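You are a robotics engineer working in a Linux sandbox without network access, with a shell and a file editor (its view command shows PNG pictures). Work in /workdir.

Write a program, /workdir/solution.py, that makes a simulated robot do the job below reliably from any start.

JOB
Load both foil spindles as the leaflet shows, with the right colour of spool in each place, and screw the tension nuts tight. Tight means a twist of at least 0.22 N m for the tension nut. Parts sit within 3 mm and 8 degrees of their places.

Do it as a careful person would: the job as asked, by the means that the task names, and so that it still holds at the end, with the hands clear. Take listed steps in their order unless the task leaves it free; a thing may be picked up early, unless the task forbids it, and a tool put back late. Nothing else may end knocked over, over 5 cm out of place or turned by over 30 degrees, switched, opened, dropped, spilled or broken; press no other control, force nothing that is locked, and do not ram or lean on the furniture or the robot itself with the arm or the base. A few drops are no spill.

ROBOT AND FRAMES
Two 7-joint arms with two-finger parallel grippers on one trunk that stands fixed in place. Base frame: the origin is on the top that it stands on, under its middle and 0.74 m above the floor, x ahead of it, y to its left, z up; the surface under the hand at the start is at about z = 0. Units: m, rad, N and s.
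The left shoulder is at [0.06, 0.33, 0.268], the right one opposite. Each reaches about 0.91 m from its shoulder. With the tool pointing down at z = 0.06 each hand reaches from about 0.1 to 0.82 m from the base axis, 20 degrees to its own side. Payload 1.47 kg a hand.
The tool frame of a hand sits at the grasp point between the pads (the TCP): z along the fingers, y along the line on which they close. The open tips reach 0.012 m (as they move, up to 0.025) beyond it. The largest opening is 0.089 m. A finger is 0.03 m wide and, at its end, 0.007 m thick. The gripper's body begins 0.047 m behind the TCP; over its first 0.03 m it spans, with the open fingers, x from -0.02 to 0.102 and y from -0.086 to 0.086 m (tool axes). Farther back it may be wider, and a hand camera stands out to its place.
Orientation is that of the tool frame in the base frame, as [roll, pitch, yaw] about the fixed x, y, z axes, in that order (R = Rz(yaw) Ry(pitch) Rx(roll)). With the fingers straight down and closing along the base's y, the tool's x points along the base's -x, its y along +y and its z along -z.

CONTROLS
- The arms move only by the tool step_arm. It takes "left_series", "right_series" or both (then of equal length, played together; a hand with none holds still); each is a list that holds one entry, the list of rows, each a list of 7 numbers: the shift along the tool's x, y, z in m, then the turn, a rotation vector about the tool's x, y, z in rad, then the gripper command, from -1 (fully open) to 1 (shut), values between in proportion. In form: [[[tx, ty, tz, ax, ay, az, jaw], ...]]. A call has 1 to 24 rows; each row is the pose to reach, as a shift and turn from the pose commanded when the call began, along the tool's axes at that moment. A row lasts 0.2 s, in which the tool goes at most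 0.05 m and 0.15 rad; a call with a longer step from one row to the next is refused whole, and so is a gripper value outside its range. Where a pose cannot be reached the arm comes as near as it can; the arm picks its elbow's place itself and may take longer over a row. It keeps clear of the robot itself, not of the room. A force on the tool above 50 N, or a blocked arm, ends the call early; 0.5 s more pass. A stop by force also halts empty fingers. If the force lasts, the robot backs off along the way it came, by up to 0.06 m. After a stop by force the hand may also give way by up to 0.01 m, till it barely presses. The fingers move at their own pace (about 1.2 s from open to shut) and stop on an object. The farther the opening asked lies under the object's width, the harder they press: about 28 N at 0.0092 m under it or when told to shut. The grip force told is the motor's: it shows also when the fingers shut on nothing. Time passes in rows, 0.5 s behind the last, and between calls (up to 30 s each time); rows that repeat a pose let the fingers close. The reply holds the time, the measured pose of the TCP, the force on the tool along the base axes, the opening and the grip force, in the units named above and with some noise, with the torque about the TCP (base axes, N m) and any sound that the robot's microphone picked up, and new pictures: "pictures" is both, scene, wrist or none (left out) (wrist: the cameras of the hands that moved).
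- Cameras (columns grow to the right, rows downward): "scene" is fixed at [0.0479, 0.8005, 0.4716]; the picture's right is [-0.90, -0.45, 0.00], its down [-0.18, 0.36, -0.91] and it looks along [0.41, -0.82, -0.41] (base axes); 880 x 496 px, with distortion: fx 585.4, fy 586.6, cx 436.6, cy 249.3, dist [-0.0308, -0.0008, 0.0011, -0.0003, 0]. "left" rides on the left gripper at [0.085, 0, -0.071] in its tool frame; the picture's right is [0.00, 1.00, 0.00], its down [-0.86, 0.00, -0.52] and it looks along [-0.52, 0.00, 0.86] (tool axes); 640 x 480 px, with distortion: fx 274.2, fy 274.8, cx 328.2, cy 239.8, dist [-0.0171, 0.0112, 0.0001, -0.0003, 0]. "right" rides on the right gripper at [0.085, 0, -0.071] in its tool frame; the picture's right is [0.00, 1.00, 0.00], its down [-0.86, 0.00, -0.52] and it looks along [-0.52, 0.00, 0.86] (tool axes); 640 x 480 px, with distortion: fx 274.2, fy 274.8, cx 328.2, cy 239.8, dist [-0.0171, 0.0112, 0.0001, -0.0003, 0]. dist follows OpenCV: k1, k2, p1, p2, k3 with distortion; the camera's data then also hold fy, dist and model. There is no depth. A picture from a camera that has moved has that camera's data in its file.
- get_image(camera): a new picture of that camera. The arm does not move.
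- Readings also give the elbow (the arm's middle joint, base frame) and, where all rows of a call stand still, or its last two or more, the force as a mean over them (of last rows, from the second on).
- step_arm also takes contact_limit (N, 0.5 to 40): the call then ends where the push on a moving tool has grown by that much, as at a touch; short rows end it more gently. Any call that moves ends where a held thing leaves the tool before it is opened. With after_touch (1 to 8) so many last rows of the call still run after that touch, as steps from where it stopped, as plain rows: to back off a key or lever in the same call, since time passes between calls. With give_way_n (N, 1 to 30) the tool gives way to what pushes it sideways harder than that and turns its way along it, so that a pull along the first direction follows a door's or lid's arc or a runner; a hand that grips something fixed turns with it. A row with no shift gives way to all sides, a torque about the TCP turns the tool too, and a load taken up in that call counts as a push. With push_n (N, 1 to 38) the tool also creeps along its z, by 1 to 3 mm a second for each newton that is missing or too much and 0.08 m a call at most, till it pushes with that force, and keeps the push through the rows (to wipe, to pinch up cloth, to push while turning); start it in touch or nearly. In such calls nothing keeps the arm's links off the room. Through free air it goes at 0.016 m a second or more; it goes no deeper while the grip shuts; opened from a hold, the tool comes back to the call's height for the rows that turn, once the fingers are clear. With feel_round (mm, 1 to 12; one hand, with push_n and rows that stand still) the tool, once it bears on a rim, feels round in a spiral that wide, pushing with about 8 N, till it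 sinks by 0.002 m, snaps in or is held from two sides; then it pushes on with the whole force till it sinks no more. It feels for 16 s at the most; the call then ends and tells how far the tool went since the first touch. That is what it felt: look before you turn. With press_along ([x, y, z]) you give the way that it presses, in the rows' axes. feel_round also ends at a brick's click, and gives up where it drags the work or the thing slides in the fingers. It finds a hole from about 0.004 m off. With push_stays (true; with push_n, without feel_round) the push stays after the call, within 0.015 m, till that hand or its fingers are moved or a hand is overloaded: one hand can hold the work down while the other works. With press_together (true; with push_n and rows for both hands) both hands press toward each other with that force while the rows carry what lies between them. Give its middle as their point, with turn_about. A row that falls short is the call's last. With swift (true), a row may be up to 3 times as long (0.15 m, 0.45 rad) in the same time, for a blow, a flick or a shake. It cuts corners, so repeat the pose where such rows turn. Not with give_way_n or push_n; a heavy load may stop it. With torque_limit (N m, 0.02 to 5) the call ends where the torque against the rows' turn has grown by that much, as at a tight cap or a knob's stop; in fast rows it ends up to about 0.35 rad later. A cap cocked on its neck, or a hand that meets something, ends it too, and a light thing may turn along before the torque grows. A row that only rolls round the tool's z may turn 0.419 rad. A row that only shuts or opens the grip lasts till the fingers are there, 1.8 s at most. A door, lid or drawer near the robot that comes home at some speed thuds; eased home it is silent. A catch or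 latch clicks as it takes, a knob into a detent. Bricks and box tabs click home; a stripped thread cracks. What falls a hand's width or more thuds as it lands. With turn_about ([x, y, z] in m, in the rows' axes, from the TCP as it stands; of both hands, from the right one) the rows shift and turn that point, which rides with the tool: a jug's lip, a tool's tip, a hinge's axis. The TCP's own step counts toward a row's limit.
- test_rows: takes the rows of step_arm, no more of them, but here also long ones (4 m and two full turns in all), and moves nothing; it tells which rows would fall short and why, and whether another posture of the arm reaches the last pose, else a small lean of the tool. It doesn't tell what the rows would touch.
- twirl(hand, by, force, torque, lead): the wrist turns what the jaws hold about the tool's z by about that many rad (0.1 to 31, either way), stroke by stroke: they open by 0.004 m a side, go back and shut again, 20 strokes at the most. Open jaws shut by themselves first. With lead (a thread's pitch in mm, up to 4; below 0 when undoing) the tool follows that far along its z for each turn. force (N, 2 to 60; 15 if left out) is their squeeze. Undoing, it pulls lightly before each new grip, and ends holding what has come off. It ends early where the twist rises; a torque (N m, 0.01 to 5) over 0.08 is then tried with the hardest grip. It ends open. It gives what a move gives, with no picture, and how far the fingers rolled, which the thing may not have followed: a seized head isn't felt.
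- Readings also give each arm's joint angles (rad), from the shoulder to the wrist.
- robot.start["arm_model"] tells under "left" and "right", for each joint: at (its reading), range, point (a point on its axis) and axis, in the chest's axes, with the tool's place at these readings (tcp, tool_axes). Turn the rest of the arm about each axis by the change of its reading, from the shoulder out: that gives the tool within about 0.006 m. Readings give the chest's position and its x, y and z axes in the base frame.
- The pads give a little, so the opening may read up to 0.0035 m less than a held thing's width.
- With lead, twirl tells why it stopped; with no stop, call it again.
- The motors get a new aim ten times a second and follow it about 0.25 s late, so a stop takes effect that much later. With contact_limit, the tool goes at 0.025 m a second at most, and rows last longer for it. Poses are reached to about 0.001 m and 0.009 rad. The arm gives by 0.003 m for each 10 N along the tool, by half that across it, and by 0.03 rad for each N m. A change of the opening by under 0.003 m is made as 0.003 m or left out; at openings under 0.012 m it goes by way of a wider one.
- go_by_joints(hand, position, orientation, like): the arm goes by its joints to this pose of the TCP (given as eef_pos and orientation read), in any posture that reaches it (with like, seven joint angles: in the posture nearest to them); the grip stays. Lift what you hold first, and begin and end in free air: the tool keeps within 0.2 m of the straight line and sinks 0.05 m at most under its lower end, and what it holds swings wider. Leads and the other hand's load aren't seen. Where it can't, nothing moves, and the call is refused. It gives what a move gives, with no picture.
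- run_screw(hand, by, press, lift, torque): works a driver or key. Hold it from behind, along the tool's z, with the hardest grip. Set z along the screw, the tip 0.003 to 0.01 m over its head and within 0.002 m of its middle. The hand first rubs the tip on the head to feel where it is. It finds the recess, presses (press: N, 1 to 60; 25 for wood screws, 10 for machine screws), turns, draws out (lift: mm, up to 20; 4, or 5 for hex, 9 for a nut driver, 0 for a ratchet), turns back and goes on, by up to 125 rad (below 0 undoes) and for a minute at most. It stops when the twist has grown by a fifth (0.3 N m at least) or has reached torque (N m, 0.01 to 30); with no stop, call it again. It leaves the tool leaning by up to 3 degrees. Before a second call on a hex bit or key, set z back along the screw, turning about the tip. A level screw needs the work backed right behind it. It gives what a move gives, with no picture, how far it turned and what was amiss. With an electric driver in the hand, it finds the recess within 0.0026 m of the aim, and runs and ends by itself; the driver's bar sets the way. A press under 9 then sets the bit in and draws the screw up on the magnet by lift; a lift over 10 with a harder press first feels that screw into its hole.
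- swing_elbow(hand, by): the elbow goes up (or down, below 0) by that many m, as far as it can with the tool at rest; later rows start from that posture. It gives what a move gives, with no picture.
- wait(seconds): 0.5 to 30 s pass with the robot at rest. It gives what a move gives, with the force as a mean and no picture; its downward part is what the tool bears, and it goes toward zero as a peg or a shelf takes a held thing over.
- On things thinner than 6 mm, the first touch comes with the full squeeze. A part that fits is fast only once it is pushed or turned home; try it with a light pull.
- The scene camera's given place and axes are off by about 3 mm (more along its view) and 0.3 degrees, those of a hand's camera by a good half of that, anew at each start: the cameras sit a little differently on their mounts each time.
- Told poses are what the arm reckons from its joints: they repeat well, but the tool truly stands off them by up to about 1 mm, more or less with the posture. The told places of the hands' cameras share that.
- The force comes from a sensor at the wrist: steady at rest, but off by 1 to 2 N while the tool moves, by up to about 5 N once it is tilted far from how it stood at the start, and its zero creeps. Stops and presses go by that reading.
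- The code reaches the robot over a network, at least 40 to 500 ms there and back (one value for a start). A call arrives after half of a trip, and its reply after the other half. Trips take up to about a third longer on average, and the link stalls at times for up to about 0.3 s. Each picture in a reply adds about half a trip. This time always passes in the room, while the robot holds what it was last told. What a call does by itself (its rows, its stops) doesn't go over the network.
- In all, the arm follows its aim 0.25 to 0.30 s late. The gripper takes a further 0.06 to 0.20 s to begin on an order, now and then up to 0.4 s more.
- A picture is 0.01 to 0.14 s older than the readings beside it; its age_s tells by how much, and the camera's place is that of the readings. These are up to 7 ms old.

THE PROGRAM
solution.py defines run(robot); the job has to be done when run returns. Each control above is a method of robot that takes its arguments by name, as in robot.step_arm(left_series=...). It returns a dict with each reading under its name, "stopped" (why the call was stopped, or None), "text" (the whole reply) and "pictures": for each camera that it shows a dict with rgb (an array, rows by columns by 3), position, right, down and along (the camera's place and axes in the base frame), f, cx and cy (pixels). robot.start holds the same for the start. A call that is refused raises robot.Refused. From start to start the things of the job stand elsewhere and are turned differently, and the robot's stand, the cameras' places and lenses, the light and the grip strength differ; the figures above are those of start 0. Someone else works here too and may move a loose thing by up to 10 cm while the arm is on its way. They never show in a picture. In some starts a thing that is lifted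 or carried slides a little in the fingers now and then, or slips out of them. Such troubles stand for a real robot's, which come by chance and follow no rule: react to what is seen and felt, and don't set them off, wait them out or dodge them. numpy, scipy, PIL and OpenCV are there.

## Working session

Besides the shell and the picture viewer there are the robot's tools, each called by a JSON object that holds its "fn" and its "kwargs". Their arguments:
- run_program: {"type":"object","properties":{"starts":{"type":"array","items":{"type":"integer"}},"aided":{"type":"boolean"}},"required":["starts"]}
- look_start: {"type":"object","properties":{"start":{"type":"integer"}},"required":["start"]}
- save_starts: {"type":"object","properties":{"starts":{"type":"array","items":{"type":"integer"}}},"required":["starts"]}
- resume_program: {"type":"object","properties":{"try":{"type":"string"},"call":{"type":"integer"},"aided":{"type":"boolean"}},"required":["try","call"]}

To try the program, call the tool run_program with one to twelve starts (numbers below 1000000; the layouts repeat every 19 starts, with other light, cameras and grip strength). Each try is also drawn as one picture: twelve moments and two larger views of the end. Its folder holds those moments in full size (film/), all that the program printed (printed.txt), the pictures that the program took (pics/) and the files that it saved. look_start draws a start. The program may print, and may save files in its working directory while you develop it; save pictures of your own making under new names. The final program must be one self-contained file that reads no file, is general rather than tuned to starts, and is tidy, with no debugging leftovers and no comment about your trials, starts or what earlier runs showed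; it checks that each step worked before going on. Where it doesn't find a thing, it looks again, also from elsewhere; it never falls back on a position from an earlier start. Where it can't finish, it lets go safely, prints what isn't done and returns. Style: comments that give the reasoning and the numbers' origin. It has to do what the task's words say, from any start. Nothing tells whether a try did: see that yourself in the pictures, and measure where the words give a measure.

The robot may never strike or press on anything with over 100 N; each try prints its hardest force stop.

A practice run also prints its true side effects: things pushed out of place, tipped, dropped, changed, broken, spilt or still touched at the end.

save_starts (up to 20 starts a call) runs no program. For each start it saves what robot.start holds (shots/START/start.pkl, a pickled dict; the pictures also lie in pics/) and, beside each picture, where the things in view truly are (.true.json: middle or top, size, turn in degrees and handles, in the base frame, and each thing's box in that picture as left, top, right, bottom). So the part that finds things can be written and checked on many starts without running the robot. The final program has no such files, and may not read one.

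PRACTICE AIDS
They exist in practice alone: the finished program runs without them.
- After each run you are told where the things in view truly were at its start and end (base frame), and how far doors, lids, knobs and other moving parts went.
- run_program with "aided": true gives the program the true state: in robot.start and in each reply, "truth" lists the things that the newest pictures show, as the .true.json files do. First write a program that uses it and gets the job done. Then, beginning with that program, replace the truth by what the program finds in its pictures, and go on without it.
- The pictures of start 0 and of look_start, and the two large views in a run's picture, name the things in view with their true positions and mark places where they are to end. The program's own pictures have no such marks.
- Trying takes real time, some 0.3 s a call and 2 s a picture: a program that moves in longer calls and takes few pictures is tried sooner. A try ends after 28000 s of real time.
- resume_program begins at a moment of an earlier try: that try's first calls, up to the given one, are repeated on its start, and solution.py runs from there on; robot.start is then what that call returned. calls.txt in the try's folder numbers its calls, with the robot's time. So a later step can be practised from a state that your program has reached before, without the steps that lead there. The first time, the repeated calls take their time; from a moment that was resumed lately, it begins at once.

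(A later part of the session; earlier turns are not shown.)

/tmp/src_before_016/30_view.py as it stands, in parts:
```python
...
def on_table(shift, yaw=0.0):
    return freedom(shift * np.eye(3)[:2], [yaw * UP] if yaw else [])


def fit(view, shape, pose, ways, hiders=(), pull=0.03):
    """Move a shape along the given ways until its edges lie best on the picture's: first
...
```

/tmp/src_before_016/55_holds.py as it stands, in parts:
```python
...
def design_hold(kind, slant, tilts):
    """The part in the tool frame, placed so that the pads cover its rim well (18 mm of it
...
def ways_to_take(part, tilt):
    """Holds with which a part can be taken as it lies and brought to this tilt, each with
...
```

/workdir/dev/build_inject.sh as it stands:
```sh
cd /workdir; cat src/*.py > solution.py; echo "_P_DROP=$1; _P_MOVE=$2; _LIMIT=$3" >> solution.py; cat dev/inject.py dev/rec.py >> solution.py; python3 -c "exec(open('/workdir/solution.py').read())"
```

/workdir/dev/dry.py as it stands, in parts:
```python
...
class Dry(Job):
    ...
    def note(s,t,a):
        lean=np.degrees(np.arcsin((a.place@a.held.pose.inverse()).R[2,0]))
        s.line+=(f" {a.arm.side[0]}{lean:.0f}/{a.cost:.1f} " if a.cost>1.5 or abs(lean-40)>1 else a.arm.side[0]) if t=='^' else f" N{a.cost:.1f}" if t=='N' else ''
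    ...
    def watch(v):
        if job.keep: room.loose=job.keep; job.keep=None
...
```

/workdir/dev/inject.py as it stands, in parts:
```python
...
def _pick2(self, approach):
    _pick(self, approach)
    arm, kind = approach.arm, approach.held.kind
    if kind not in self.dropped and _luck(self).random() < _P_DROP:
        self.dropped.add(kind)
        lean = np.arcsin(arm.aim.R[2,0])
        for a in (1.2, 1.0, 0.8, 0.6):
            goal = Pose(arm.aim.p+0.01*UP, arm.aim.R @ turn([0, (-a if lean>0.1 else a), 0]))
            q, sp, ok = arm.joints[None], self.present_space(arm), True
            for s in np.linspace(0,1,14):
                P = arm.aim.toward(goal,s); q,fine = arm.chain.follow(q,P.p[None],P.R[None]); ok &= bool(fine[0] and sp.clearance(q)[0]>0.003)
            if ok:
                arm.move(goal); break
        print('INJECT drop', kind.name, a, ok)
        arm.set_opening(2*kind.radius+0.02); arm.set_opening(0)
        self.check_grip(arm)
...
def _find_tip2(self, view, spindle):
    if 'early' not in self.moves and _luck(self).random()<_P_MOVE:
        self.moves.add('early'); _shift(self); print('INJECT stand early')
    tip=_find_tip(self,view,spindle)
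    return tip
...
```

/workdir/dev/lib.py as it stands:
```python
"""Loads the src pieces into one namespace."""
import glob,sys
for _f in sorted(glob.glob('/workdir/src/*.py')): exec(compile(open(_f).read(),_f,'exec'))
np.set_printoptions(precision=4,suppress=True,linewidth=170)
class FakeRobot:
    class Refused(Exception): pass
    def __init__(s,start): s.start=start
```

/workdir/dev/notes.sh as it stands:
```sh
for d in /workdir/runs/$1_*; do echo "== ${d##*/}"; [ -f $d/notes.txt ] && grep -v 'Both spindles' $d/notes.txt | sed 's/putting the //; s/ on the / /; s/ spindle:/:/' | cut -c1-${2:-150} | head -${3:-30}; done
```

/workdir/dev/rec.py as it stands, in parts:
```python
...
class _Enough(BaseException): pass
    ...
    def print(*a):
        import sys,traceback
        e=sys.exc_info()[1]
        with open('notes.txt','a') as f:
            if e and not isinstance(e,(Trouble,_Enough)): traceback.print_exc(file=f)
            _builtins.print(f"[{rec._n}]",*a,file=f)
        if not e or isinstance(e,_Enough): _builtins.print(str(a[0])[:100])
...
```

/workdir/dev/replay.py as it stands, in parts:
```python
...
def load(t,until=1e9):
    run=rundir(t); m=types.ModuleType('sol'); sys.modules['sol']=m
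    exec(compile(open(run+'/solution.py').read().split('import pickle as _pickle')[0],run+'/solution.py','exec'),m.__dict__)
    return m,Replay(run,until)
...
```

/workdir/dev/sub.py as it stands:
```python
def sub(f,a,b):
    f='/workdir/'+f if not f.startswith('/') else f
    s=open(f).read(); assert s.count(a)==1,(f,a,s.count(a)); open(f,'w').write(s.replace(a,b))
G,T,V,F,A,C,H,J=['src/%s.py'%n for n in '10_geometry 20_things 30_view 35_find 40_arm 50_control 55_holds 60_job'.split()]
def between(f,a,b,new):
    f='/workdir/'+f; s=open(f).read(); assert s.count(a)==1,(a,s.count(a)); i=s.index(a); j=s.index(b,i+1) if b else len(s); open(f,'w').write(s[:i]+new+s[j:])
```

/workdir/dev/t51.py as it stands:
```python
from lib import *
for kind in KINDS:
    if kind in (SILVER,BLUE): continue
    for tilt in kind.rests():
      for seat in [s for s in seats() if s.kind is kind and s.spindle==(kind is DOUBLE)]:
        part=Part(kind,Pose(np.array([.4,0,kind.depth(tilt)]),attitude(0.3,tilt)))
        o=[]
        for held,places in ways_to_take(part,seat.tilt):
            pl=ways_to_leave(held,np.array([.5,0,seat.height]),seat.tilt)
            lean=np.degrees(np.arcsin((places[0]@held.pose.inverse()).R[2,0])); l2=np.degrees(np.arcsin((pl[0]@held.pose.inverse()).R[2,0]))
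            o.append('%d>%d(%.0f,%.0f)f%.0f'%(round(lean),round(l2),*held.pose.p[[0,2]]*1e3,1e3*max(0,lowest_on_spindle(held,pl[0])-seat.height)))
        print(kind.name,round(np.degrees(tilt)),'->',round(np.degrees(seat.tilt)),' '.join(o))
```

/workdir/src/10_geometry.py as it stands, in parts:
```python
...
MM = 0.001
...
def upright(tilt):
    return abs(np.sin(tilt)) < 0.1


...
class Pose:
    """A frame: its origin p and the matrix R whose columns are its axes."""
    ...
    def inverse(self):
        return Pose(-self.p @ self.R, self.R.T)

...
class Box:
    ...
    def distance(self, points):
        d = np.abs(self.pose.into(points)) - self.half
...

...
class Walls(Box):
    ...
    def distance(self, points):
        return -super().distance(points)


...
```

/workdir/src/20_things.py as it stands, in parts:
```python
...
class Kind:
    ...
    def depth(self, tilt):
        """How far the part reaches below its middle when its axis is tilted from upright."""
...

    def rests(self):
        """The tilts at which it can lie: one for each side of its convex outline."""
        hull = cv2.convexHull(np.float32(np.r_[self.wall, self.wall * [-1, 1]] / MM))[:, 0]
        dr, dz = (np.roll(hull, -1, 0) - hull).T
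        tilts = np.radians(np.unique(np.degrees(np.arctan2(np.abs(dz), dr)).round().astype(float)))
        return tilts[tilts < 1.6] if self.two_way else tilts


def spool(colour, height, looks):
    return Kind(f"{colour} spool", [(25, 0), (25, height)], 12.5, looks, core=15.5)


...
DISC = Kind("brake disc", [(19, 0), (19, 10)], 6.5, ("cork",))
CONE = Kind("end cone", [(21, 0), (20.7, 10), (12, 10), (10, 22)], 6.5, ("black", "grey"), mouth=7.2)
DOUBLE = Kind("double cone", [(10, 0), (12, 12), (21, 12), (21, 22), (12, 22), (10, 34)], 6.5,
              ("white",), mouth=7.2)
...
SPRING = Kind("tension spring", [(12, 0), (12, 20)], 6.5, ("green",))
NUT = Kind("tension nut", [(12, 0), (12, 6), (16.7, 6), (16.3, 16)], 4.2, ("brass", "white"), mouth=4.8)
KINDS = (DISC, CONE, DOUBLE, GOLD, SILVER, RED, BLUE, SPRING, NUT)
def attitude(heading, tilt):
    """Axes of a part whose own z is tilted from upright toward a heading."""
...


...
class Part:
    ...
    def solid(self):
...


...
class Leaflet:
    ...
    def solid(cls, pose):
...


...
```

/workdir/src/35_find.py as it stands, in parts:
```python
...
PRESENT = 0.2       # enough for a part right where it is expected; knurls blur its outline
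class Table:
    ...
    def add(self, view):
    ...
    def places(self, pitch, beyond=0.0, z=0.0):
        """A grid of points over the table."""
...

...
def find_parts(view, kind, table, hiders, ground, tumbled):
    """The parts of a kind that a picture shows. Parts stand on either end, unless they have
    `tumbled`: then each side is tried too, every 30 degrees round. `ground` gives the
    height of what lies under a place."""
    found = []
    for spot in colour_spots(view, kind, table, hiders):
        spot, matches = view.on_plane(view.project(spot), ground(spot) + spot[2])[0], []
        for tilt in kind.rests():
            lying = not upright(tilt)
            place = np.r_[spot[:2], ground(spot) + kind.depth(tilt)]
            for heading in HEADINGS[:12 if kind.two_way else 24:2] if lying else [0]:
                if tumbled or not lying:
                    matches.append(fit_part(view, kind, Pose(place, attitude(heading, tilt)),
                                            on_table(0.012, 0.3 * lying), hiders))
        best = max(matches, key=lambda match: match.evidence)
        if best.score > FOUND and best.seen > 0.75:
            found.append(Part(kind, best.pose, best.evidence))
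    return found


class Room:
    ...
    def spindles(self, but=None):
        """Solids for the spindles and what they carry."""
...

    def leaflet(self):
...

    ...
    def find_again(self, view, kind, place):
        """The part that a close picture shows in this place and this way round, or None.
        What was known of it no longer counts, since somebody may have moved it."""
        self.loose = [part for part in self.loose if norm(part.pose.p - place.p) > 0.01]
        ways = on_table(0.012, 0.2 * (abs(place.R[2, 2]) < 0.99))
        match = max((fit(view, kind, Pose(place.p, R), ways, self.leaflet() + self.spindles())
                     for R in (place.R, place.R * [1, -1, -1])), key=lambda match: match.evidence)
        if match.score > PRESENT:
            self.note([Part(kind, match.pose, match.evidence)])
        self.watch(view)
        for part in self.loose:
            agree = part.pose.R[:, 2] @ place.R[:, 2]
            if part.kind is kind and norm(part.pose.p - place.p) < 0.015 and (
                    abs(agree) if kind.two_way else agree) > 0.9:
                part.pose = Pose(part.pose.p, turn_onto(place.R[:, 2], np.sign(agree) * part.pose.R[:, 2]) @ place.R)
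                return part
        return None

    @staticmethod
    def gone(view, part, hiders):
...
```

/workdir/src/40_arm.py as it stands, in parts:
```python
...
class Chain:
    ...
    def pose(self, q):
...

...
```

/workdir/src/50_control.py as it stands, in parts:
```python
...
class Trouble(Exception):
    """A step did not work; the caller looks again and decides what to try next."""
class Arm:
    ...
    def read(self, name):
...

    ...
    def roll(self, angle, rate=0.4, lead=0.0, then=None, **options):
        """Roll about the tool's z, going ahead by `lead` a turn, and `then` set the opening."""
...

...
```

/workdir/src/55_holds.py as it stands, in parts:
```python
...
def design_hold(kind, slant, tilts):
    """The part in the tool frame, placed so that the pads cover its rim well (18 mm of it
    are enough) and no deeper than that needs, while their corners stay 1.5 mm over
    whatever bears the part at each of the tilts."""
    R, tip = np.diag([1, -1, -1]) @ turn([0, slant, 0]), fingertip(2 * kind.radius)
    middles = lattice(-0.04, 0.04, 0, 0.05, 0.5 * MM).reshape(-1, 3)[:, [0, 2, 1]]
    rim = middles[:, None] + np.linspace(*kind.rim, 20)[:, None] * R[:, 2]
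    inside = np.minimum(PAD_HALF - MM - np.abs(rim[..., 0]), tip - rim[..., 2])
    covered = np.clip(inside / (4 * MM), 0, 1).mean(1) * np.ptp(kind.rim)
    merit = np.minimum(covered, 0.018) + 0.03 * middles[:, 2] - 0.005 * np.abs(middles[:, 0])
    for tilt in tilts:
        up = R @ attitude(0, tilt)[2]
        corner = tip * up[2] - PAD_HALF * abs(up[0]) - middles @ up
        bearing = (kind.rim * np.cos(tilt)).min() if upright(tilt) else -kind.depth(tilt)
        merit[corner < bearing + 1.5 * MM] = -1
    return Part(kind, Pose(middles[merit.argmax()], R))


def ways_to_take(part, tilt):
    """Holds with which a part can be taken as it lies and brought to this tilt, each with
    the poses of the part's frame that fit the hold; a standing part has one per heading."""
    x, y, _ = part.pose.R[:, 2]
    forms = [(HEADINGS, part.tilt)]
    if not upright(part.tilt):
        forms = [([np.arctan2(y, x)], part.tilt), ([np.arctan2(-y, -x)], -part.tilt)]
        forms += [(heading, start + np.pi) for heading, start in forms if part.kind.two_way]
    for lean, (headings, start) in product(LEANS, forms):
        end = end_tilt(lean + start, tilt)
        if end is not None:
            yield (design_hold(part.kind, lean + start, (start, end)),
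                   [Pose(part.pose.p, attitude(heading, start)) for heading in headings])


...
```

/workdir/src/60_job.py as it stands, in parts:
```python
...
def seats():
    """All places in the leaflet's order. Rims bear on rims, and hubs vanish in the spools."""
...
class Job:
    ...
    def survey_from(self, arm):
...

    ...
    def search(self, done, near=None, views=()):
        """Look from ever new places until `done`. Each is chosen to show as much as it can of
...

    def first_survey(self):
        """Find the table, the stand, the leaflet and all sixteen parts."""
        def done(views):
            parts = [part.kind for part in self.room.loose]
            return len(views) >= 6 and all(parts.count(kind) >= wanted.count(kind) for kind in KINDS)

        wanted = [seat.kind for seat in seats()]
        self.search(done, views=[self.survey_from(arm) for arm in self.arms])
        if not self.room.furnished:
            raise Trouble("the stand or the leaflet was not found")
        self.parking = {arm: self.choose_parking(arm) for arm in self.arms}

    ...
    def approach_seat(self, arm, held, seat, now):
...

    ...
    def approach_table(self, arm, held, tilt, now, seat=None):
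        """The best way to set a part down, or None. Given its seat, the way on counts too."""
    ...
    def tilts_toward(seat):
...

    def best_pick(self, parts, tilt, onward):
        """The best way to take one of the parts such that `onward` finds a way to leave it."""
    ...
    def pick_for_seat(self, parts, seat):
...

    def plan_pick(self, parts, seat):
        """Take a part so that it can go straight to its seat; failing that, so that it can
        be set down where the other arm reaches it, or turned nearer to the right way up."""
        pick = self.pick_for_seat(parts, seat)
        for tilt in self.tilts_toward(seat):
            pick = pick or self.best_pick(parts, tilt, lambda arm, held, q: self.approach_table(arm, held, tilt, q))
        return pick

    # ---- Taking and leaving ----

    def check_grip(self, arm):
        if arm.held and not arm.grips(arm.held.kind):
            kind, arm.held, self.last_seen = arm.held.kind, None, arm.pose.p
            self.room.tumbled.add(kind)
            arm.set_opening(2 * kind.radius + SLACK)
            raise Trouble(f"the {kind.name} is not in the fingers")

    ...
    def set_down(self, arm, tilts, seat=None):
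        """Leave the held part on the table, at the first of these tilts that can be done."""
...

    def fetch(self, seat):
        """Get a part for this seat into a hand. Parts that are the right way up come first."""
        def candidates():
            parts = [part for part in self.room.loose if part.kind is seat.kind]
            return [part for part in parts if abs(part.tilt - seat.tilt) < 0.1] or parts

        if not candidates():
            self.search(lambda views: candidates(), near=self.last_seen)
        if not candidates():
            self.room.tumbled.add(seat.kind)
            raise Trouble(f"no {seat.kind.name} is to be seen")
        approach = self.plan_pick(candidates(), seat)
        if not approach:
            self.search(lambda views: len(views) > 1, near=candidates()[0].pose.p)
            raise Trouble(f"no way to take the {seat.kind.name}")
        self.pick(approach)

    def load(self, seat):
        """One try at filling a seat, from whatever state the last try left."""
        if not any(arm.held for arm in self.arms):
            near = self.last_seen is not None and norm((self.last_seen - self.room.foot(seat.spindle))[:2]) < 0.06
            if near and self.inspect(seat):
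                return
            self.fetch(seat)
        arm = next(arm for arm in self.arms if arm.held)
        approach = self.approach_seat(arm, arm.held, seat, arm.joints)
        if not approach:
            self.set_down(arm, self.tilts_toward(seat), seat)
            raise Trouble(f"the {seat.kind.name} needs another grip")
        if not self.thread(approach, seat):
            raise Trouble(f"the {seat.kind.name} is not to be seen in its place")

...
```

```bash
cd /workdir/dev && python3 - <<'EOF'
from sub import *
sub(F,"HEADINGS[:12 if kind.two_way else 24:2] if lying","HEADINGS[::2] if lying")
between(F,'''        ways = on_table(0.012, 0.2 * (abs(place.R[2, 2]) < 0.99))''','''        for part in self.loose:
            agree''','''        self.watch(view)
        ways = on_table(0.012, 0.2 * (abs(place.R[2, 2]) < 0.99))
        match, flipped = (fit(view, kind, Pose(place.p, R), ways, self.leaflet() + self.spindles())
                          for R in (place.R, place.R * [1, -1, -1]))
        # Seen along its bore, a part looks much the same either way up: a near tie changes nothing.
        if 0.75 * flipped.evidence > match.evidence:
            match = flipped
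        if match.score > PRESENT:
            self.note([Part(kind, match.pose, match.evidence)])
''')
between(T,'''        """The tilts at which it can lie''','''def spool(''','''        """The tilts at which it can lie, one for each side of its convex outline; ends first."""
        hull = cv2.convexHull(np.float32(np.r_[self.wall, self.wall * [-1, 1]] / MM))[:, 0]
        dr, dz = (np.roll(hull, -1, 0) - hull).T
        tilts = np.radians(np.unique(np.degrees(np.arctan2(np.abs(dz), dr)).round().astype(float)))
        return sorted(tilts[tilts < 1.6] if self.two_way else tilts, key=np.sin)


''')
sub(H,'''    whatever bears the part at each of the tilts."""''','''    whatever bears the part at each of the tilts. None if they can't cover 4 mm."""''')
sub(H,'''        bearing = (kind.rim * np.cos(tilt)).min() if upright(tilt) else -kind.depth(tilt)
''','''        hub_sinks = upright(tilt) and kind in (CONE, DOUBLE)    # into the spool below
        bearing = (kind.rim * np.cos(tilt)).min() if hub_sinks else -kind.depth(tilt)
''')
sub(H,'''    return Part(kind, Pose(middles[merit.argmax()], R))''','''    best = merit.argmax()
    return Part(kind, Pose(middles[best], R)) if covered[best] > 4 * MM else None''')
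sub(H,'''        if end is not None:
            yield (design_hold(part.kind, lean + start, (start, end)),
                   [Pose(part.pose.p, attitude(heading, start)) for heading in headings])''','''        held = end is not None and design_hold(part.kind, lean + start, (start, end))
        if held:
            yield held, [Pose(part.pose.p, attitude(heading, start)) for heading in headings]''')
EOF
python3 t51.py | grep -v spool
```

```text
brake disc 0 -> 0 40>40(-12,22)f24 0>0(0,21)f92 58>58(-12,22)f0 20>20(-10,22)f93 49>49(-12,22)f25 -30>-30(12,22)f97 -43>-43(12,22)f0
brake disc 90 -> 0 -30>60(-12,22)f0 -30>60(-12,22)f0
end cone 0 -> 0 40>40(-8,18)f14 0>0(0,14)f82 58>58(-8,18)f0 20>20(-8,16)f83 49>49(-8,18)f15 -30>-30(8,16)f87 -43>-43(8,18)f0
end cone 0 -> 180 
end cone 180 -> 0 
end cone 180 -> 180 40>40(-16,26)f0 0>0(0,26)f0 58>58(-18,24)f0 20>20(-14,27)f0 49>49(-16,26)f0 -30>-30(14,27)f0 -43>-43(16,26)f0
end cone 132 -> 0 
end cone 132 -> 180 40>-8(10,27)f0 0>48(-16,26)f0 58>10(-11,27)f0 20>-28(14,27)f0 49>1(0,26)f0 -30>18(-13,27)f0 -43>5(-6,27)f0
end cone 92 -> 0 
end cone 92 -> 180 -30>58(-18,24)f0 -43>45(-16,26)f0
double cone 0 -> 0 40>40(-12,22)f0 0>0(0,20)f42 58>58(-12,22)f0 20>20(-11,22)f43 49>49(-12,22)f0 -30>-30(12,22)f47 -43>-43(12,22)f0
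double cone 47 -> 0 40>-7(8,21)f42 0>47(-12,22)f0 58>11(-10,21)f42 20>-27(11,22)f46 49>2(-6,20)f42 -30>17(-10,22)f42 -43>4(-4,21)f42
double cone 90 -> 0 -30>60(-12,22)f0 -30>60(-12,22)f0
tension spring 0 -> 0 40>40(-9,19)f0 0>0(0,16)f0 58>58(-8,20)f0 20>20(-10,18)f0 49>49(-8,20)f0 -30>-30(10,18)f0 -43>-43(8,20)f0
tension spring 90 -> 0 58>-32(-2,26)f0 58>-32(-2,26)f0 49>-41(0,27)f0 49>-41(0,27)f0 -30>60(-5,25)f0 -30>60(-5,25)f0 -43>47(-2,26)f0 -43>47(-2,26)f0
tension nut 0 -> 0 40>40(-10,20)f0 0>0(0,18)f0 58>58(-10,20)f0 20>20(-10,20)f0 49>49(-10,20)f0 -30>-30(10,20)f0 -43>-43(10,20)f0
tension nut 180 -> 0 
tension nut 52 -> 0 40>-12(1,21)f0 0>52(-10,20)f0 58>6(-5,19)f0 20>-32(10,20)f0 49>-3(-3,19)f0 -30>22(-5,22)f0 -43>9(1,20)f0
tension nut 92 -> 0 58>-34(3,25)f0 49>-43(5,25)f0 -43>49(-6,24)f0
```

```bash
cd /workdir/dev && cat > t57.py <<'EOF'
import lib
from lib import *
src=open('/workdir/src/55_holds.py').read().replace("return Part(kind, Pose(middles[best], R)) if covered[best] > 4 * MM else None","return Part(kind, Pose(middles[best], R),covered[best])")
exec(src)
for kind in (DISC,CONE,DOUBLE,SPRING,NUT):
    for tilt in kind.rests():
      for to in kind.rests():
        part=Part(kind,Pose(np.array([.4,0,kind.depth(tilt)]),attitude(0.3,tilt)))
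        o=['%d:%.1f'%(round(np.degrees(np.arcsin((places[0]@held.pose.inverse()).R[2,0]))),held.evidence*1e3) for held,places in ways_to_take(part,to)]
        if o: print(kind.name,round(np.degrees(tilt)),'->',round(np.degrees(to)),' '.join(dict.fromkeys(o)))
EOF
python3 t57.py
```

```text
brake disc 0 -> 0 40:4.5 0:6.0 58:4.4 20:5.1 49:4.4 -30:4.6 -43:4.5
brake disc 0 -> 90 58:4.4 49:2.9 -30:1.4 -43:1.4
brake disc 90 -> 0 58:1.3 49:1.0 -30:4.5 -43:2.3
brake disc 90 -> 90 40:10.0 0:10.0 58:10.0 20:10.0 49:10.0 -30:10.0 -43:10.0
end cone 0 -> 0 40:4.5 0:6.1 58:4.3 20:5.0 49:4.6 -30:4.9 -43:4.7
end cone 0 -> 92 58:4.3 49:3.9 -43:2.1
end cone 180 -> 180 40:4.6 0:6.1 58:4.5 20:4.9 49:4.4 -30:4.8 -43:4.4
end cone 180 -> 132 40:4.6 0:6.1 58:4.5 20:4.9 49:4.4 -30:4.8 -43:4.4
end cone 180 -> 92 58:4.5 49:4.4 -30:2.1 -43:3.1
end cone 132 -> 180 40:5.6 0:4.6 58:5.6 20:4.8 49:6.1 -30:5.2 -43:5.6
end cone 132 -> 132 40:10.0 0:10.0 58:10.0 20:10.0 49:10.0 -30:10.0 -43:10.0
end cone 132 -> 92 40:10.0 0:10.0 58:10.0 20:10.0 49:10.0 -30:10.0 -43:10.0
end cone 92 -> 0 58:1.8 49:2.1 -43:3.9
end cone 92 -> 180 58:2.1 49:3.0 -30:4.5 -43:4.2
end cone 92 -> 132 40:10.0 0:10.0 58:10.0 20:10.0 49:10.0 -30:10.0 -43:10.0
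end cone 92 -> 92 40:10.0 0:10.0 58:10.0 20:10.0 49:10.0 -30:10.0 -43:10.0
double cone 0 -> 0 40:4.6 0:6.1 58:4.4 20:5.1 49:4.5 -30:4.7 -43:4.6
double cone 0 -> 47 40:4.6 0:6.1 58:4.4 20:5.1 49:4.5 -30:4.7 -43:4.6
double cone 0 -> 90 58:4.4 49:4.5 -30:2.5 -43:3.3
double cone 47 -> 0 40:5.7 0:4.5 58:5.6 20:4.6 49:6.1 -30:5.2 -43:5.6
double cone 47 -> 47 40:10.0 0:10.0 58:10.0 20:10.0 49:10.0 -30:10.0 -43:10.0
double cone 47 -> 90 40:10.0 0:10.0 58:10.0 20:10.0 49:10.0 -30:10.0 -43:10.0
double cone 90 -> 0 58:2.4 49:2.7 -30:4.4 -43:3.8
double cone 90 -> 47 40:10.0 0:10.0 58:10.0 20:10.0 49:10.0 -30:10.0 -43:10.0
double cone 90 -> 90 40:10.0 0:10.0 58:10.0 20:10.0 49:10.0 -30:10.0 -43:10.0
tension spring 0 -> 0 40:14.4 0:16.1 58:14.1 20:14.8 49:14.4 -30:14.4 -43:14.4
tension spring 0 -> 90 58:5.4 49:4.8 -30:7.2 -43:4.7
tension spring 90 -> 0 58:6.6 49:4.9 -30:6.0 -43:5.0
tension spring 90 -> 90 40:13.5 0:19.6 58:14.3 20:18.3 49:13.2 -30:15.6 -43:13.3
tension nut 0 -> 0 40:9.5 0:10.0 58:9.5 20:9.8 49:9.5 -30:9.7 -43:9.5
tension nut 0 -> 52 40:9.5 0:10.0 58:9.5 20:8.7 49:9.5 -30:9.5 -43:9.5
tension nut 0 -> 92 58:7.6 49:4.9 -43:4.5
tension nut 180 -> 180 40:4.6 0:6.4 58:4.5 20:5.1 49:4.7 -30:4.8 -43:4.7
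tension nut 180 -> 92 58:3.9 49:1.1 -30:0.0 -43:0.0
tension nut 52 -> 0 40:9.1 0:9.5 58:9.9 20:9.7 49:9.9 -30:8.7 -43:9.4
tension nut 52 -> 52 40:10.0 0:10.0 58:10.0 20:10.0 49:10.0 -30:10.0 -43:10.0
tension nut 52 -> 92 40:10.0 0:10.0 58:10.0 20:10.0 49:10.0 -30:10.0 -43:10.0
tension nut 92 -> 0 58:4.9 49:4.5 -43:4.9
tension nut 92 -> 180 58:0.0 49:0.0 -30:3.9 -43:0.0
tension nut 92 -> 52 40:10.0 0:10.0 58:10.0 20:10.0 49:10.0 -30:10.0 -43:10.0
tension nut 92 -> 92 40:10.0 0:10.0 58:10.0 20:10.0 49:10.0 -30:10.0 -43:10.0
```

```bash
cd /workdir/dev && python3 - <<'EOF'
from sub import *
sub(H,"None if they can't cover 4 mm.","None if they would miss the rim.")
sub(H,"if covered[best] > 4 * MM else None","if covered[best] > 1.5 * MM else None")
between(J,'''    def first_survey(self):''','''        if not self.room.furnished:
            raise''','''    def missing(self, kind):
        """Whether fewer parts of this kind are known than the leaflet calls for."""
        known = [part.kind for parts in (self.room.loose, *self.room.stacks) for part in parts]
        return known.count(kind) < [seat.kind for seat in seats()].count(kind)

    def first_survey(self):
        """Find the table, the stand, the leaflet and all sixteen parts."""
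        self.search(lambda views: len(views) >= 6 and not any(map(self.missing, KINDS)),
                    views=[self.survey_from(arm) for arm in self.arms])
''')
between(J,'''    def plan_pick(self, parts, seat):''','''    # ---- Taking and leaving''','''    def pick_for_table(self, parts, tilt):
        return self.best_pick(parts, tilt, lambda arm, held, q: self.approach_table(arm, held, tilt, q))

    def plan_pick(self, parts, seat):
        """Take a part so that it can go straight to its seat; failing that, so that it can
        be set down where the other arm reaches it, or turned nearer to the right way up.
        A part that has rolled against another is freed by taking that one away first."""
        pick = self.pick_for_seat(parts, seat)
        for tilt in self.tilts_toward(seat):
            pick = pick or self.pick_for_table(parts, tilt)
        gaps = {other: parts[0].solid.distance(other.pose.p) for other in self.room.loose if other not in parts}
        for other in sorted(gaps, key=gaps.get):
            if not pick and gaps[other] < 0.09:
                pick = self.pick_for_table([other], other.tilt)
        return pick

''')
between(J,'''    def fetch(self, seat):''','''    def load(self, seat):''','''    def fetch(self, seat):
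        """Get a part for this seat into a hand. Parts that are the right way up come first."""
        kind, room = seat.kind, self.room
        self.search(lambda views: not self.missing(kind), near=self.last_seen)
        if self.missing(kind):
            room.tumbled.add(kind)
        parts = [part for part in room.loose if part.kind is kind]
        parts = [part for part in parts if abs(part.tilt - seat.tilt) < 0.1] or parts
        if not parts:
            raise Trouble(f"no {kind.name} is to be seen")
        approach = self.plan_pick(parts, seat)
        if not approach:    # it may have been seen wrongly, so it has to be found anew
            self.last_seen = parts[0].pose.p
            room.loose.remove(parts[0])
            raise Trouble(f"no way to take the {kind.name}")
        self.pick(approach)

''')
sub(J,'''        approach = self.approach_seat(arm, arm.held, seat, arm.joints)
        if not approach:
            self.set_down''','''        if arm.held.kind is not seat.kind:
            self.set_down(arm, arm.held.kind.rests())
            raise Trouble("another part was in the way")
        approach = self.approach_seat(arm, arm.held, seat, arm.joints)
        if not approach:
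            self.set_down''')
EOF
grep -n "lying\|part.tilt\|\.tilt" ../src/*.py | head -30
```

```text
../src/35_find.py:113:            lying = not upright(tilt)
../src/35_find.py:115:            for heading in HEADINGS[::2] if lying else [0]:
../src/35_find.py:116:                if tumbled or not lying:
../src/35_find.py:118:                                            on_table(0.012, 0.3 * lying), hiders))
../src/55_holds.py:48:    forms = [(HEADINGS, part.tilt)]
../src/55_holds.py:49:    if not upright(part.tilt):
../src/55_holds.py:50:        forms = [([np.arctan2(y, x)], part.tilt), ([np.arctan2(-y, -x)], -part.tilt)]
../src/60_job.py:251:        return self.approach(arm, held, ways_to_leave(held, point, seat.tilt), now, LONGEST_FALL)
../src/60_job.py:281:        return sorted(seat.kind.rests(), key=lambda tilt: abs(tilt - seat.tilt))
../src/60_job.py:298:        return self.best_pick(parts, seat.tilt, lambda arm, held, q: self.approach_seat(arm, held, seat, q))
../src/60_job.py:308:        for tilt in self.tilts_toward(seat):
../src/60_job.py:313:                pick = self.pick_for_table([other], other.tilt)
../src/60_job.py:439:        return fitter(view, seat.kind, Pose(foot + height * UP, attitude(0, seat.tilt)),
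../src/60_job.py:472:        parts = [part for part in parts if abs(part.tilt - seat.tilt) < 0.1] or parts
../src/60_job.py:495:            self.set_down(arm, self.tilts_toward(seat), seat)
```

```bash
cd /workdir && python3 - <<'EOF'
s=open('dev/inject.py').read()
s=s.replace("< _P_DROP:","< _P_DROP*(3 if kind in (NUT,DOUBLE) else 1):").replace("print('INJECT drop', kind.name, a, ok)","print('','INJECT drop', kind.name, a, ok)").replace("print('INJECT stand early')","print('','INJECT stand early')")
open('dev/inject.py','w').write(s)
EOF
bash dev/build_inject.sh 0.3 0.05 1800; cat dev/dryall.sh; sed -n 1,60p dev/dry.py | cut -c1-220
```

```text
cd /workdir/dev; (python3 dry.py 20 21 22 23 24 25 26 27 28 30 > /tmp/d1 2>&1 & python3 dry.py 29 31 32 33 34 35 36 37 38 > /tmp/d2 2>&1; wait); cat /tmp/d1 /tmp/d2 | grep -v 'Both spindles' | uniq -c | sed 's/putting the //; s/ on the / /; s/ spindle:/:/; s/\.\.\.\.\. //' | cut -c6-260
"""Kinematic dry run of the planner on the stored rooms (no pictures)."""
import os; os.environ['OMP_NUM_THREADS']=os.environ['OPENBLAS_NUM_THREADS']='1'
import lib,pickle,time,sys
from vis import *
from data import *
lib.TRIES=5
import traceback,builtins
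def _print(*a):
    e=sys.exc_info()[1]
    if e and not isinstance(e,Trouble): traceback.print_exc(file=sys.stdout)
    builtins.print('.....',*a)
lib.print=_print
ROOMS=pickle.load(open('rooms.pkl','rb'))
lib.fit=lib.fit_part=lambda view,kind,pose,*a,**k: Match(pose,0.6,1,100)
class Sim(FakeRobot):
    def setup(s,job): s.job=job; s.state=dict(s.start); s.state['pictures']={}; s.t=0; s.turned=0; s.calls=0
    def out(s,arm,q,stopped=None):
        p=arm.chain.pose(q); h=arm.side; s.calls+=1
        s.state.update({h+'_joint angles':q,h+'_eef_pos':p.p,h+'_orientation':Rotation.from_matrix(p.R).as_euler('xyz'),'stopped':stopped}); return dict(s.state)
    def go_by_joints(s,hand,position,orientation,like):
        arm=s.job.arms[hand=='right']; s.t+=1.5+np.abs(arm.joints-like).max()*0.7; return s.out(arm,np.array(like))
    def wait(s,seconds): s.t+=seconds; return dict(s.state)
    def step_arm(s,left_series=None,right_series=None,torque_limit=None,**kw):
        arm=s.job.arms[left_series is None]; q=arm.joints[None]; s.t+=0.9; last=0
        for row in (left_series or right_series)[0]:
            T=arm.aim@Pose(np.array(row[:3]),turn(row[3:6])); s.t+=0.2
            for _ in range(2): q,ok=arm.chain.follow(q,T.p[None],T.R[None])
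            w=(1-row[6])/2*MAX_OPENING
            if w<1e-6: w=2*s.job.kind.radius
            s.state[arm.side+'_gripper_width']=w
            if torque_limit:
                s.turned+=row[5]-last; last=row[5]
                if s.turned>38.5 and row[5]>0: return s.out(arm,q[0],'the torque grew')
        return s.out(arm,q[0])
class Dry(Job):
    def look(s,arm): return None
    def search(s,*a,**k): pass
    def find_tip(s,v,sp): return s.room.foot(sp)
    def survey_from(s,arm): pass
    def load(s,seat):
        s.kind=seat.kind; s.robot.turned=0; return super().load(seat)
    def pick(s,a):
        s.note('^',a); super().pick(a)
    def thread(s,a,seat): s.note('v',a); return super().thread(a,seat)
    def approach_nut(s,*a):
        a=super().approach_nut(*a); s.note('N',a); return a
    def note(s,t,a):
        lean=np.degrees(np.arcsin((a.place@a.held.pose.inverse()).R[2,0]))
        s.line+=(f" {a.arm.side[0]}{lean:.0f}/{a.cost:.1f} " if a.cost>1.5 or abs(lean-40)>1 else a.arm.side[0]) if t=='^' else f" N{a.cost:.1f}" if t=='N' else ''
def make(n):
    d=ROOMS[n]; sim=Sim(log(d['run'])[0][2]); job=Dry(sim); sim.setup(job); room=job.room; job.line=''; job.keep=None
    room.table.box=Box(Pose(*d['table'][:2]),d['table'][2])
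    room.fixtures={k:Match(Pose(*f)) for k,f in zip((Stand,Leaflet),d['fix'])}
    room.loose=[Part(KINDS[k],Pose(p,R),e) for k,p,R,e in d['parts']]
    for p in true_parts(n%19):
        if all(norm(p.pose.p-o.pose.p)>0.02 for o in room.loose):
            if p.kind is GOLD: p.kind=SILVER
            room.loose.append(p)
    def watch(v):
        if job.keep: room.loose=job.keep; job.keep=None
```

{"fn": "run_program", "kwargs": {"starts": [135,139,145,146,149,151,156,161], "aided": true}}

```text
start 135: the program ran to its end; ended at 1054 s after 496 calls; force stops 0; side effects: none; picture: runs/022_start135/film.png
truly, at the start (base frame, m): spindle stand middle [0.444, -0.035, 0.085], turned -86.0 degrees; brake disc middle [0.36, 0.343, 0.005], turned -30.0 degrees; end cone middle [0.159, 0.043, 0.011], turned -55.0 degrees; wide foil spool middle [0.553, -0.209, 0.025], turned 108.0 degrees; double cone middle [0.291, 0.084, 0.017], turned -24.0 degrees; narrow foil spool middle [0.311, 0.211, 0.015], turned -163.0 degrees; end cone middle [0.217, 0.179, 0.011], turned -72.0 degrees; tension spring middle [0.415, 0.173, 0.01], turned 36.0 degrees; brake disc middle [0.325, 0.015, 0.005], turned -164.0 degrees; end cone middle [0.358, -0.284, 0.011], turned -9.0 degrees; narrow foil spool middle [0.429, -0.238, 0.015], turned -19.0 degrees; double cone middle [0.497, -0.325, 0.017], turned -152.0 degrees; wide foil spool middle [0.576, 0.052, 0.025], turned 17.0 degrees; end cone middle [0.241, -0.261, 0.011], turned -93.0 degrees; tension spring middle [0.203, -0.338, 0.01], turned -94.0 degrees; tension nut middle [0.257, 0.368, 0.008], turned 121.0 degrees
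truly, at the end (base frame, m): spindle stand middle [0.443, -0.038, 0.085], turned -87.0 degrees; brake disc middle [0.446, -0.1, 0.021], turned -90.0 degrees; end cone middle [0.446, -0.1, 0.037], turned -27.0 degrees; wide foil spool middle [0.44, 0.024, 0.061], turned -158.0 degrees; double cone middle [0.44, 0.024, 0.091], turned -120.0 degrees; narrow foil spool middle [0.44, 0.024, 0.111], turned -119.0 degrees; end cone middle [0.44, 0.024, 0.125], turned -103.0 degrees; tension spring middle [0.44, 0.024, 0.146], turned 34.0 degrees; brake disc middle [0.439, 0.024, 0.021], turned -120.0 degrees; end cone middle [0.439, 0.024, 0.037], turned 66.0 degrees; narrow foil spool middle [0.446, -0.1, 0.051], turned 10.0 degrees; double cone middle [0.447, -0.1, 0.071], turned -106.0 degrees; wide foil spool middle [0.446, -0.099, 0.101], turned 31.0 degrees; end cone middle [0.446, -0.099, 0.125], turned 81.0 degrees; tension spring middle [0.447, -0.1, 0.146], turned -122.0 degrees; tension nut middle [0.439, 0.024, 0.164], turned 32.0 degrees







Both spindles are loaded and tight.

start 139: the program ran to its end; ended at 979 s after 430 calls; force stops 0; side effects: none; picture: runs/022_start139/film.png
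truly, at the start (base frame, m): spindle stand middle [0.518, -0.146, 0.085], turned 92.0 degrees; brake disc middle [0.325, -0.075, 0.005], turned -123.0 degrees; end cone middle [0.263, 0.057, 0.011], turned -61.0 degrees; wide foil spool middle [0.351, -0.26, 0.025], turned -73.0 degrees; double cone middle [0.31, 0.274, 0.017], turned 25.0 degrees; narrow foil spool middle [0.407, 0.161, 0.015], turned -72.0 degrees; end cone middle [0.223, 0.134, 0.011], turned -95.0 degrees; tension spring middle [0.422, -0.056, 0.01], turned 107.0 degrees; brake disc middle [0.26, -0.39, 0.005], turned -18.0 degrees; end cone middle [0.391, -0.546, 0.011], turned -59.0 degrees; narrow foil spool middle [0.415, -0.431, 0.015], turned 77.0 degrees; double cone middle [0.51, -0.336, 0.017], turned 73.0 degrees; wide foil spool middle [0.394, 0.057, 0.025], turned 44.0 degrees; end cone middle [0.264, -0.455, 0.011], turned -89.0 degrees; tension spring middle [0.249, -0.139, 0.01], turned 0.0 degrees; tension nut middle [0.338, 0.194, 0.008], turned -93.0 degrees
truly, at the end (base frame, m): spindle stand middle [0.518, -0.146, 0.085], turned 92.0 degrees; brake disc middle [0.52, -0.209, 0.021], turned -71.0 degrees; end cone middle [0.516, -0.084, 0.037], turned -105.0 degrees; wide foil spool middle [0.52, -0.208, 0.061], turned -43.0 degrees; double cone middle [0.516, -0.084, 0.071], turned -82.0 degrees; narrow foil spool middle [0.52, -0.208, 0.111], turned -117.0 degrees; end cone middle [0.519, -0.208, 0.125], turned -154.0 degrees; tension spring middle [0.516, -0.084, 0.146], turned 137.0 degrees; brake disc middle [0.515, -0.084, 0.021], turned 40.0 degrees; end cone middle [0.52, -0.208, 0.037], turned 33.0 degrees; narrow foil spool middle [0.515, -0.084, 0.051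], turned 121.0 degrees; double cone middle [0.52, -0.208, 0.091], turned 43.0 degrees; wide foil spool middle [0.516, -0.084, 0.101], turned -53.0 degrees; end cone middle [0.515, -0.085, 0.125], turned -43.0 degrees; tension spring middle [0.52, -0.208, 0.146], turned -30.0 degrees; tension nut middle [0.52, -0.208, 0.164], turned 164.0 degrees




Both spindles are loaded and tight.

start 145: the program ran to its end; ended at 933 s after 433 calls; force stops 0; side effects: none; picture: runs/022_start145/film.png
truly, at the start (base frame, m): spindle stand middle [0.484, 0.05, 0.085], turned -161.0 degrees; brake disc middle [0.286, -0.033, 0.005], turned 70.0 degrees; end cone middle [0.304, 0.328, 0.011], turned 124.0 degrees; wide foil spool middle [0.556, -0.115, 0.025], turned 66.0 degrees; double cone middle [0.302, 0.129, 0.017], turned 132.0 degrees; narrow foil spool middle [0.463, 0.317, 0.015], turned -135.0 degrees; end cone middle [0.198, 0.379, 0.011], turned -121.0 degrees; tension spring middle [0.206, 0.11, 0.01], turned 88.0 degrees; brake disc middle [0.479, -0.354, 0.005], turned 10.0 degrees; end cone middle [0.337, -0.349, 0.011], turned 24.0 degrees; narrow foil spool middle [0.547, -0.234, 0.015], turned -28.0 degrees; double cone middle [0.324, -0.18, 0.017], turned 39.0 degrees; wide foil spool middle [0.415, 0.205, 0.025], turned 106.0 degrees; tension spring middle [0.431, -0.142, 0.01], turned 172.0 degrees; tension nut middle [0.294, 0.214, 0.008], turned -30.0 degrees; tension nut middle [0.409, -0.329, 0.008], turned -173.0 degrees
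truly, at the end (base frame, m): spindle stand middle [0.484, 0.05, 0.085], turned -161.0 degrees; brake disc middle [0.541, 0.071, 0.021], turned 6.0 degrees; end cone middle [0.542, 0.071, 0.037], turned 96.0 degrees; wide foil spool middle [0.543, 0.07, 0.061], turned 115.0 degrees; double cone middle [0.426, 0.029, 0.071], turned 101.0 degrees; narrow foil spool middle [0.542, 0.07, 0.111], turned -179.0 degrees; end cone middle [0.425, 0.029, 0.125], turned 163.0 degrees; tension spring middle [0.542, 0.071, 0.146], turned 28.0 degrees; brake disc middle [0.426, 0.03, 0.021], turned 162.0 degrees; end cone middle [0.425, 0.029, 0.037], turned -156.0 degrees; narrow foil spool middle [0.425, 0.029, 0.051], turned 16.0 degrees; double cone middle [0.542, 0.07, 0.091], turned 171.0 degrees; wide foil spool middle [0.425, 0.029, 0.101], turned 76.0 degrees; end cone middle [0.542, 0.071, 0.125], turned -21.0 degrees; tension spring middle [0.426, 0.029, 0.146], turned -159.0 degrees; tension nut middle [0.425, 0.029, 0.164], turned -58.0 degrees




Both spindles are loaded and tight.

start 146: the program ran to its end; ended at 980 s after 454 calls; force stops 0; side effects: none; picture: runs/022_start146/film.png
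truly, at the start (base frame, m): 
truly, at the end (base frame, m): spindle stand middle [0.545, -0.148, 0.085], turned 18.0 degrees; brake disc middle [0.604, -0.129, 0.021], turned -15.0 degrees; end cone middle [0.605, -0.129, 0.037], turned -90.0 degrees; wide foil spool middle [0.487, -0.167, 0.061], turned -47.0 degrees; double cone middle [0.604, -0.129, 0.071], turned -65.0 degrees; narrow foil spool middle [0.487, -0.167, 0.111], turned -127.0 degrees; end cone middle [0.486, -0.168, 0.125], turned -124.0 degrees; tension spring middle [0.604, -0.129, 0.146], turned 4.0 degrees; brake disc middle [0.486, -0.167, 0.021], turned 177.0 degrees; end cone middle [0.487, -0.167, 0.037], turned 177.0 degrees; narrow foil spool middle [0.605, -0.129, 0.051], turned 52.0 degrees; double cone middle [0.487, -0.167, 0.091], turned 31.0 degrees; wide foil spool middle [0.604, -0.129, 0.101], turned 164.0 degrees; end cone middle [0.604, -0.129, 0.125], turned 14.0 degrees; tension spring middle [0.487, -0.167, 0.146], turned 90.0 degrees; tension nut middle [0.486, -0.167, 0.164], turned 124.0 degrees






Both spindles are loaded and tight.

start 149: the program ran to its end; ended at 878 s after 429 calls; force stops 0; side effects: none; picture: runs/022_start149/film.png
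truly, at the start (base frame, m): spindle stand middle [0.453, -0.035, 0.085], turned -90.0 degrees; brake disc middle [0.339, 0.179, 0.005], turned -135.0 degrees; end cone middle [0.194, 0.069, 0.011], turned -134.0 degrees; wide foil spool middle [0.446, -0.218, 0.025], turned -38.0 degrees; double cone middle [0.582, 0.015, 0.017], turned 165.0 degrees; narrow foil spool middle [0.451, 0.3, 0.015], turned -84.0 degrees; end cone middle [0.143, 0.231, 0.011], turned -84.0 degrees; tension spring middle [0.415, 0.226, 0.01], turned -166.0 degrees; brake disc middle [0.322, -0.059, 0.005], turned 158.0 degrees; end cone middle [0.153, -0.203, 0.011], turned -73.0 degrees; narrow foil spool middle [0.596, -0.295, 0.015], turned 173.0 degrees; double cone middle [0.566, -0.166, 0.017], turned -146.0 degrees; wide foil spool middle [0.481, 0.168, 0.025], turned -47.0 degrees; end cone middle [0.276, -0.266, 0.011], turned -125.0 degrees; tension spring middle [0.589, -0.075, 0.01], turned 34.0 degrees; tension nut middle [0.228, 0.351, 0.008], turned -93.0 degrees
truly, at the end (base frame, m): spindle stand middle [0.453, -0.035, 0.085], turned -90.0 degrees; brake disc middle [0.453, 0.027, 0.021], turned -119.0 degrees; end cone middle [0.453, -0.097, 0.037], turned -107.0 degrees; wide foil spool middle [0.453, 0.027, 0.061], turned -23.0 degrees; double cone middle [0.453, 0.027, 0.091], turned -150.0 degrees; narrow foil spool middle [0.453, 0.026, 0.111], turned -113.0 degrees; end cone middle [0.453, 0.027, 0.125], turned -23.0 degrees; tension spring middle [0.453, -0.097, 0.146], turned -165.0 degrees; brake disc middle [0.453, -0.097, 0.021], turned 122.0 degrees; end cone middle [0.453, 0.027, 0.037], turned -43.0 degrees; narrow foil spool middle [0.453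, -0.097, 0.051], turned -128.0 degrees; double cone middle [0.453, -0.097, 0.071], turned -163.0 degrees; wide foil spool middle [0.453, -0.097, 0.101], turned -77.0 degrees; end cone middle [0.453, -0.097, 0.125], turned -36.0 degrees; tension spring middle [0.453, 0.027, 0.146], turned 79.0 degrees; tension nut middle [0.453, -0.097, 0.164], turned -102.0 degrees




Both spindles are loaded and tight.

start 151: the program ran to its end; ended at 1026 s after 443 calls; force stops 0; side effects: none; picture: runs/022_start151/film.png
truly, at the start (base frame, m): 
truly, at the end (base frame, m): spindle stand middle [0.437, 0.074, 0.085], turned -91.0 degrees; brake disc middle [0.435, 0.012, 0.021], turned 150.0 degrees; end cone middle [0.436, 0.012, 0.037], turned 6.0 degrees; wide foil spool middle [0.438, 0.137, 0.061], turned 152.0 degrees; double cone middle [0.436, 0.012, 0.071], turned -147.0 degrees; narrow foil spool middle [0.438, 0.136, 0.111], turned -21.0 degrees; end cone middle [0.436, 0.012, 0.125], turned -148.0 degrees; tension spring middle [0.438, 0.136, 0.146], turned 129.0 degrees; brake disc middle [0.438, 0.136, 0.021], turned -33.0 degrees; end cone middle [0.438, 0.136, 0.037], turned 147.0 degrees; narrow foil spool middle [0.435, 0.012, 0.051], turned -69.0 degrees; double cone middle [0.438, 0.137, 0.091], turned -66.0 degrees; wide foil spool middle [0.435, 0.012, 0.101], turned 104.0 degrees; end cone middle [0.438, 0.136, 0.125], turned -32.0 degrees; tension spring middle [0.436, 0.013, 0.146], turned -95.0 degrees; tension nut middle [0.438, 0.136, 0.164], turned -89.0 degrees




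Both spindles are loaded and tight.

start 156: the program ran to its end; ended at 1092 s after 506 calls; force stops 0; side effects: none; picture: runs/022_start156/film.png
truly, at the start (base frame, m): 
truly, at the end (base frame, m): spindle stand middle [0.194, -0.092, 0.085], turned 58.0 degrees; wide foil spool middle [0.161, -0.145, 0.061], turned 157.0 degrees; narrow foil spool middle [0.161, -0.144, 0.111], turned -14.0 degrees; end cone middle [0.162, -0.144, 0.125], turned -26.0 degrees; tension spring middle [0.161, -0.144, 0.146], turned -34.0 degrees; brake disc middle [0.162, -0.145, 0.021], turned -92.0 degrees; end cone middle [0.227, -0.039, 0.125], turned -167.0 degrees; narrow foil spool middle [0.227, -0.039, 0.051], turned -75.0 degrees; wide foil spool middle [0.228, -0.039, 0.101], turned 19.0 degrees; tension nut middle [0.161, -0.145, 0.164], turned -57.0 degrees; tension nut middle [0.227, -0.039, 0.164], turned -129.0 degrees







Not done: putting the tension nut on the right spindle; tightening the tension nut on the right spin

start 161: the program ran to its end; ended at 955 s after 397 calls; force stops 0; side effects: none; picture: runs/022_start161/film.png
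truly, at the start (base frame, m): 
truly, at the end (base frame, m): spindle stand middle [0.469, 0.001, 0.085], turned -28.0 degrees; brake disc middle [0.414, 0.03, 0.021], turned 145.0 degrees; end cone middle [0.415, 0.03, 0.037], turned 0.0 degrees; wide foil spool middle [0.415, 0.03, 0.061], turned 1.0 degrees; double cone middle [0.414, 0.03, 0.091], turned 52.0 degrees; narrow foil spool middle [0.414, 0.03, 0.111], turned -20.0 degrees; end cone middle [0.524, -0.029, 0.125], turned -39.0 degrees; tension spring middle [0.524, -0.029, 0.146], turned 69.0 degrees; brake disc middle [0.524, -0.028, 0.021], turned 31.0 degrees; end cone middle [0.524, -0.028, 0.037], turned -145.0 degrees; narrow foil spool middle [0.524, -0.028, 0.051], turned 36.0 degrees; double cone middle [0.524, -0.028, 0.071], turned -22.0 degrees; wide foil spool middle [0.524, -0.028, 0.101], turned -125.0 degrees; end cone middle [0.415, 0.03, 0.125], turned -37.0 degrees; tension spring middle [0.414, 0.03, 0.146], turned 34.0 degrees; tension nut middle [0.414, 0.03, 0.164], turned -123.0 degrees



Both spindles are loaded and tight.
```

```bash
cd /workdir; bash dev/notes.sh 022 100 60 | grep -v "is not in the fingers" | sed 's/INJECT //; s/tension //g'
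```

```text
== 022_start135
[37]  drop brake disc 0.6 True
[107]  drop gold spool 1.2 True
[152]  drop double cone 1.2 True
[186] double cone right: the double cone is not as it was seen before
[213]  drop red spool 0.6 True
[267]  drop end cone 0.6 True
[303] end cone right: the end cone needs another grip
[371]  drop nut 1.2 True
[441] nut right: the nut needs another grip
[452]  stand early
[456] nut right: the stand was not to be seen where it had been
== 022_start139
[41] brake disc right: the brake disc is not to be seen in its place
[56]  drop end cone 1.2 True
[97] end cone right: the end cone needs another grip
[158]  drop double cone 0.8 True
[188] double cone right: the double cone is no longer between the fingers
[190] double cone right: the double cone is not as it was seen before
[199]  stand early
[201] double cone right: the stand was not to be seen where it had been
[241]  drop silver spool 1.2 True
== 022_start145
[90]  drop gold spool 1.2 True
[128] double cone left: the double cone is no longer between the fingers
[136]  drop double cone 1.2 True
[146] double cone left: the double cone is not as it was seen before
[186]  drop red spool 1.0 True
[308]  drop nut 0.6 True
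[378] nut right: the nut needs another grip
[381] nut right: the nut is not as it was seen before
== 022_start146
[16]  drop brake disc 1.2 True
[52]  stand early
[54] brake disc right: the stand was not to be seen where it had been
[67] brake disc right: the brake disc is not to be seen in its place
[153]  drop double cone 0.8 True
[229]  drop end cone 1.2 True
[264] end cone right: the end cone needs another grip
[317]  drop spring 1.0 True
[351]  drop nut 1.2 True
== 022_start149
[49]  drop end cone 1.0 True
[130]  drop double cone 1.2 True
[226]  stand early
[229] end cone right: the stand was not to be seen where it had been
[280]  drop nut 0.6 False
[355] nut right: the nut needs another grip
[361] nut right: the nut is no longer between the fingers
[366] nut right: the nut is no longer between the fingers
== 022_start151
[36] brake disc right: the brake disc is no longer between the fingers
[63]  drop end cone 0.8 True
[70] end cone left: the end cone is not as it was seen before
[153]  drop double cone 1.2 True
[287]  drop spring 1.2 True
[308] spring right: the spring needs another grip
[336]  drop nut 1.2 True
== 022_start156
[20]  drop brake disc 0.6 True
[83]  drop end cone 1.2 True
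[102] end cone right: the end cone needs another grip
[140]  drop blue spool 1.2 True
[169]  drop double cone 1.2 True
[207] double cone right: another part was in the way
[245]  drop silver spool 1.2 True
[264] silver spool right: the silver spool sticks 5 mm over its seat
[282]  stand early
[284] end cone left: the stand was not to be seen where it had been
[333] spring right: the spring is not as it was seen before
[354]  drop nut 1.0 True
[421] nut right: the nut needs another grip
[426] nut right: the way down for the nut is not free
[432] nut right: the nut is no longer between the fingers
[437] nut right: the nut is no longer between the fingers
[440] nut right: the way down for the nut is not free
[466] nut right: the nut is not to be seen in its place
[481] nut right: the nut is no longer between the fingers
[484] nut right: the nut is not as it was seen before
[495] nut right: the nut is no longer between the fingers
[497] nut right: the nut is not as it was seen before
[504] nut right: the nut is no longer between the fingers
[506] Not done: nut right spindle; tightening the nut on the right spindle
== 022_start161
[18] brake disc left: the brake disc is no longer between the fingers
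[40] brake disc right: the brake disc is not as it was seen before
[82]  stand early
[84] end cone right: the stand was not to be seen where it had been
[140]  drop double cone 1.0 True
[338]  drop nut 1.2 True
```

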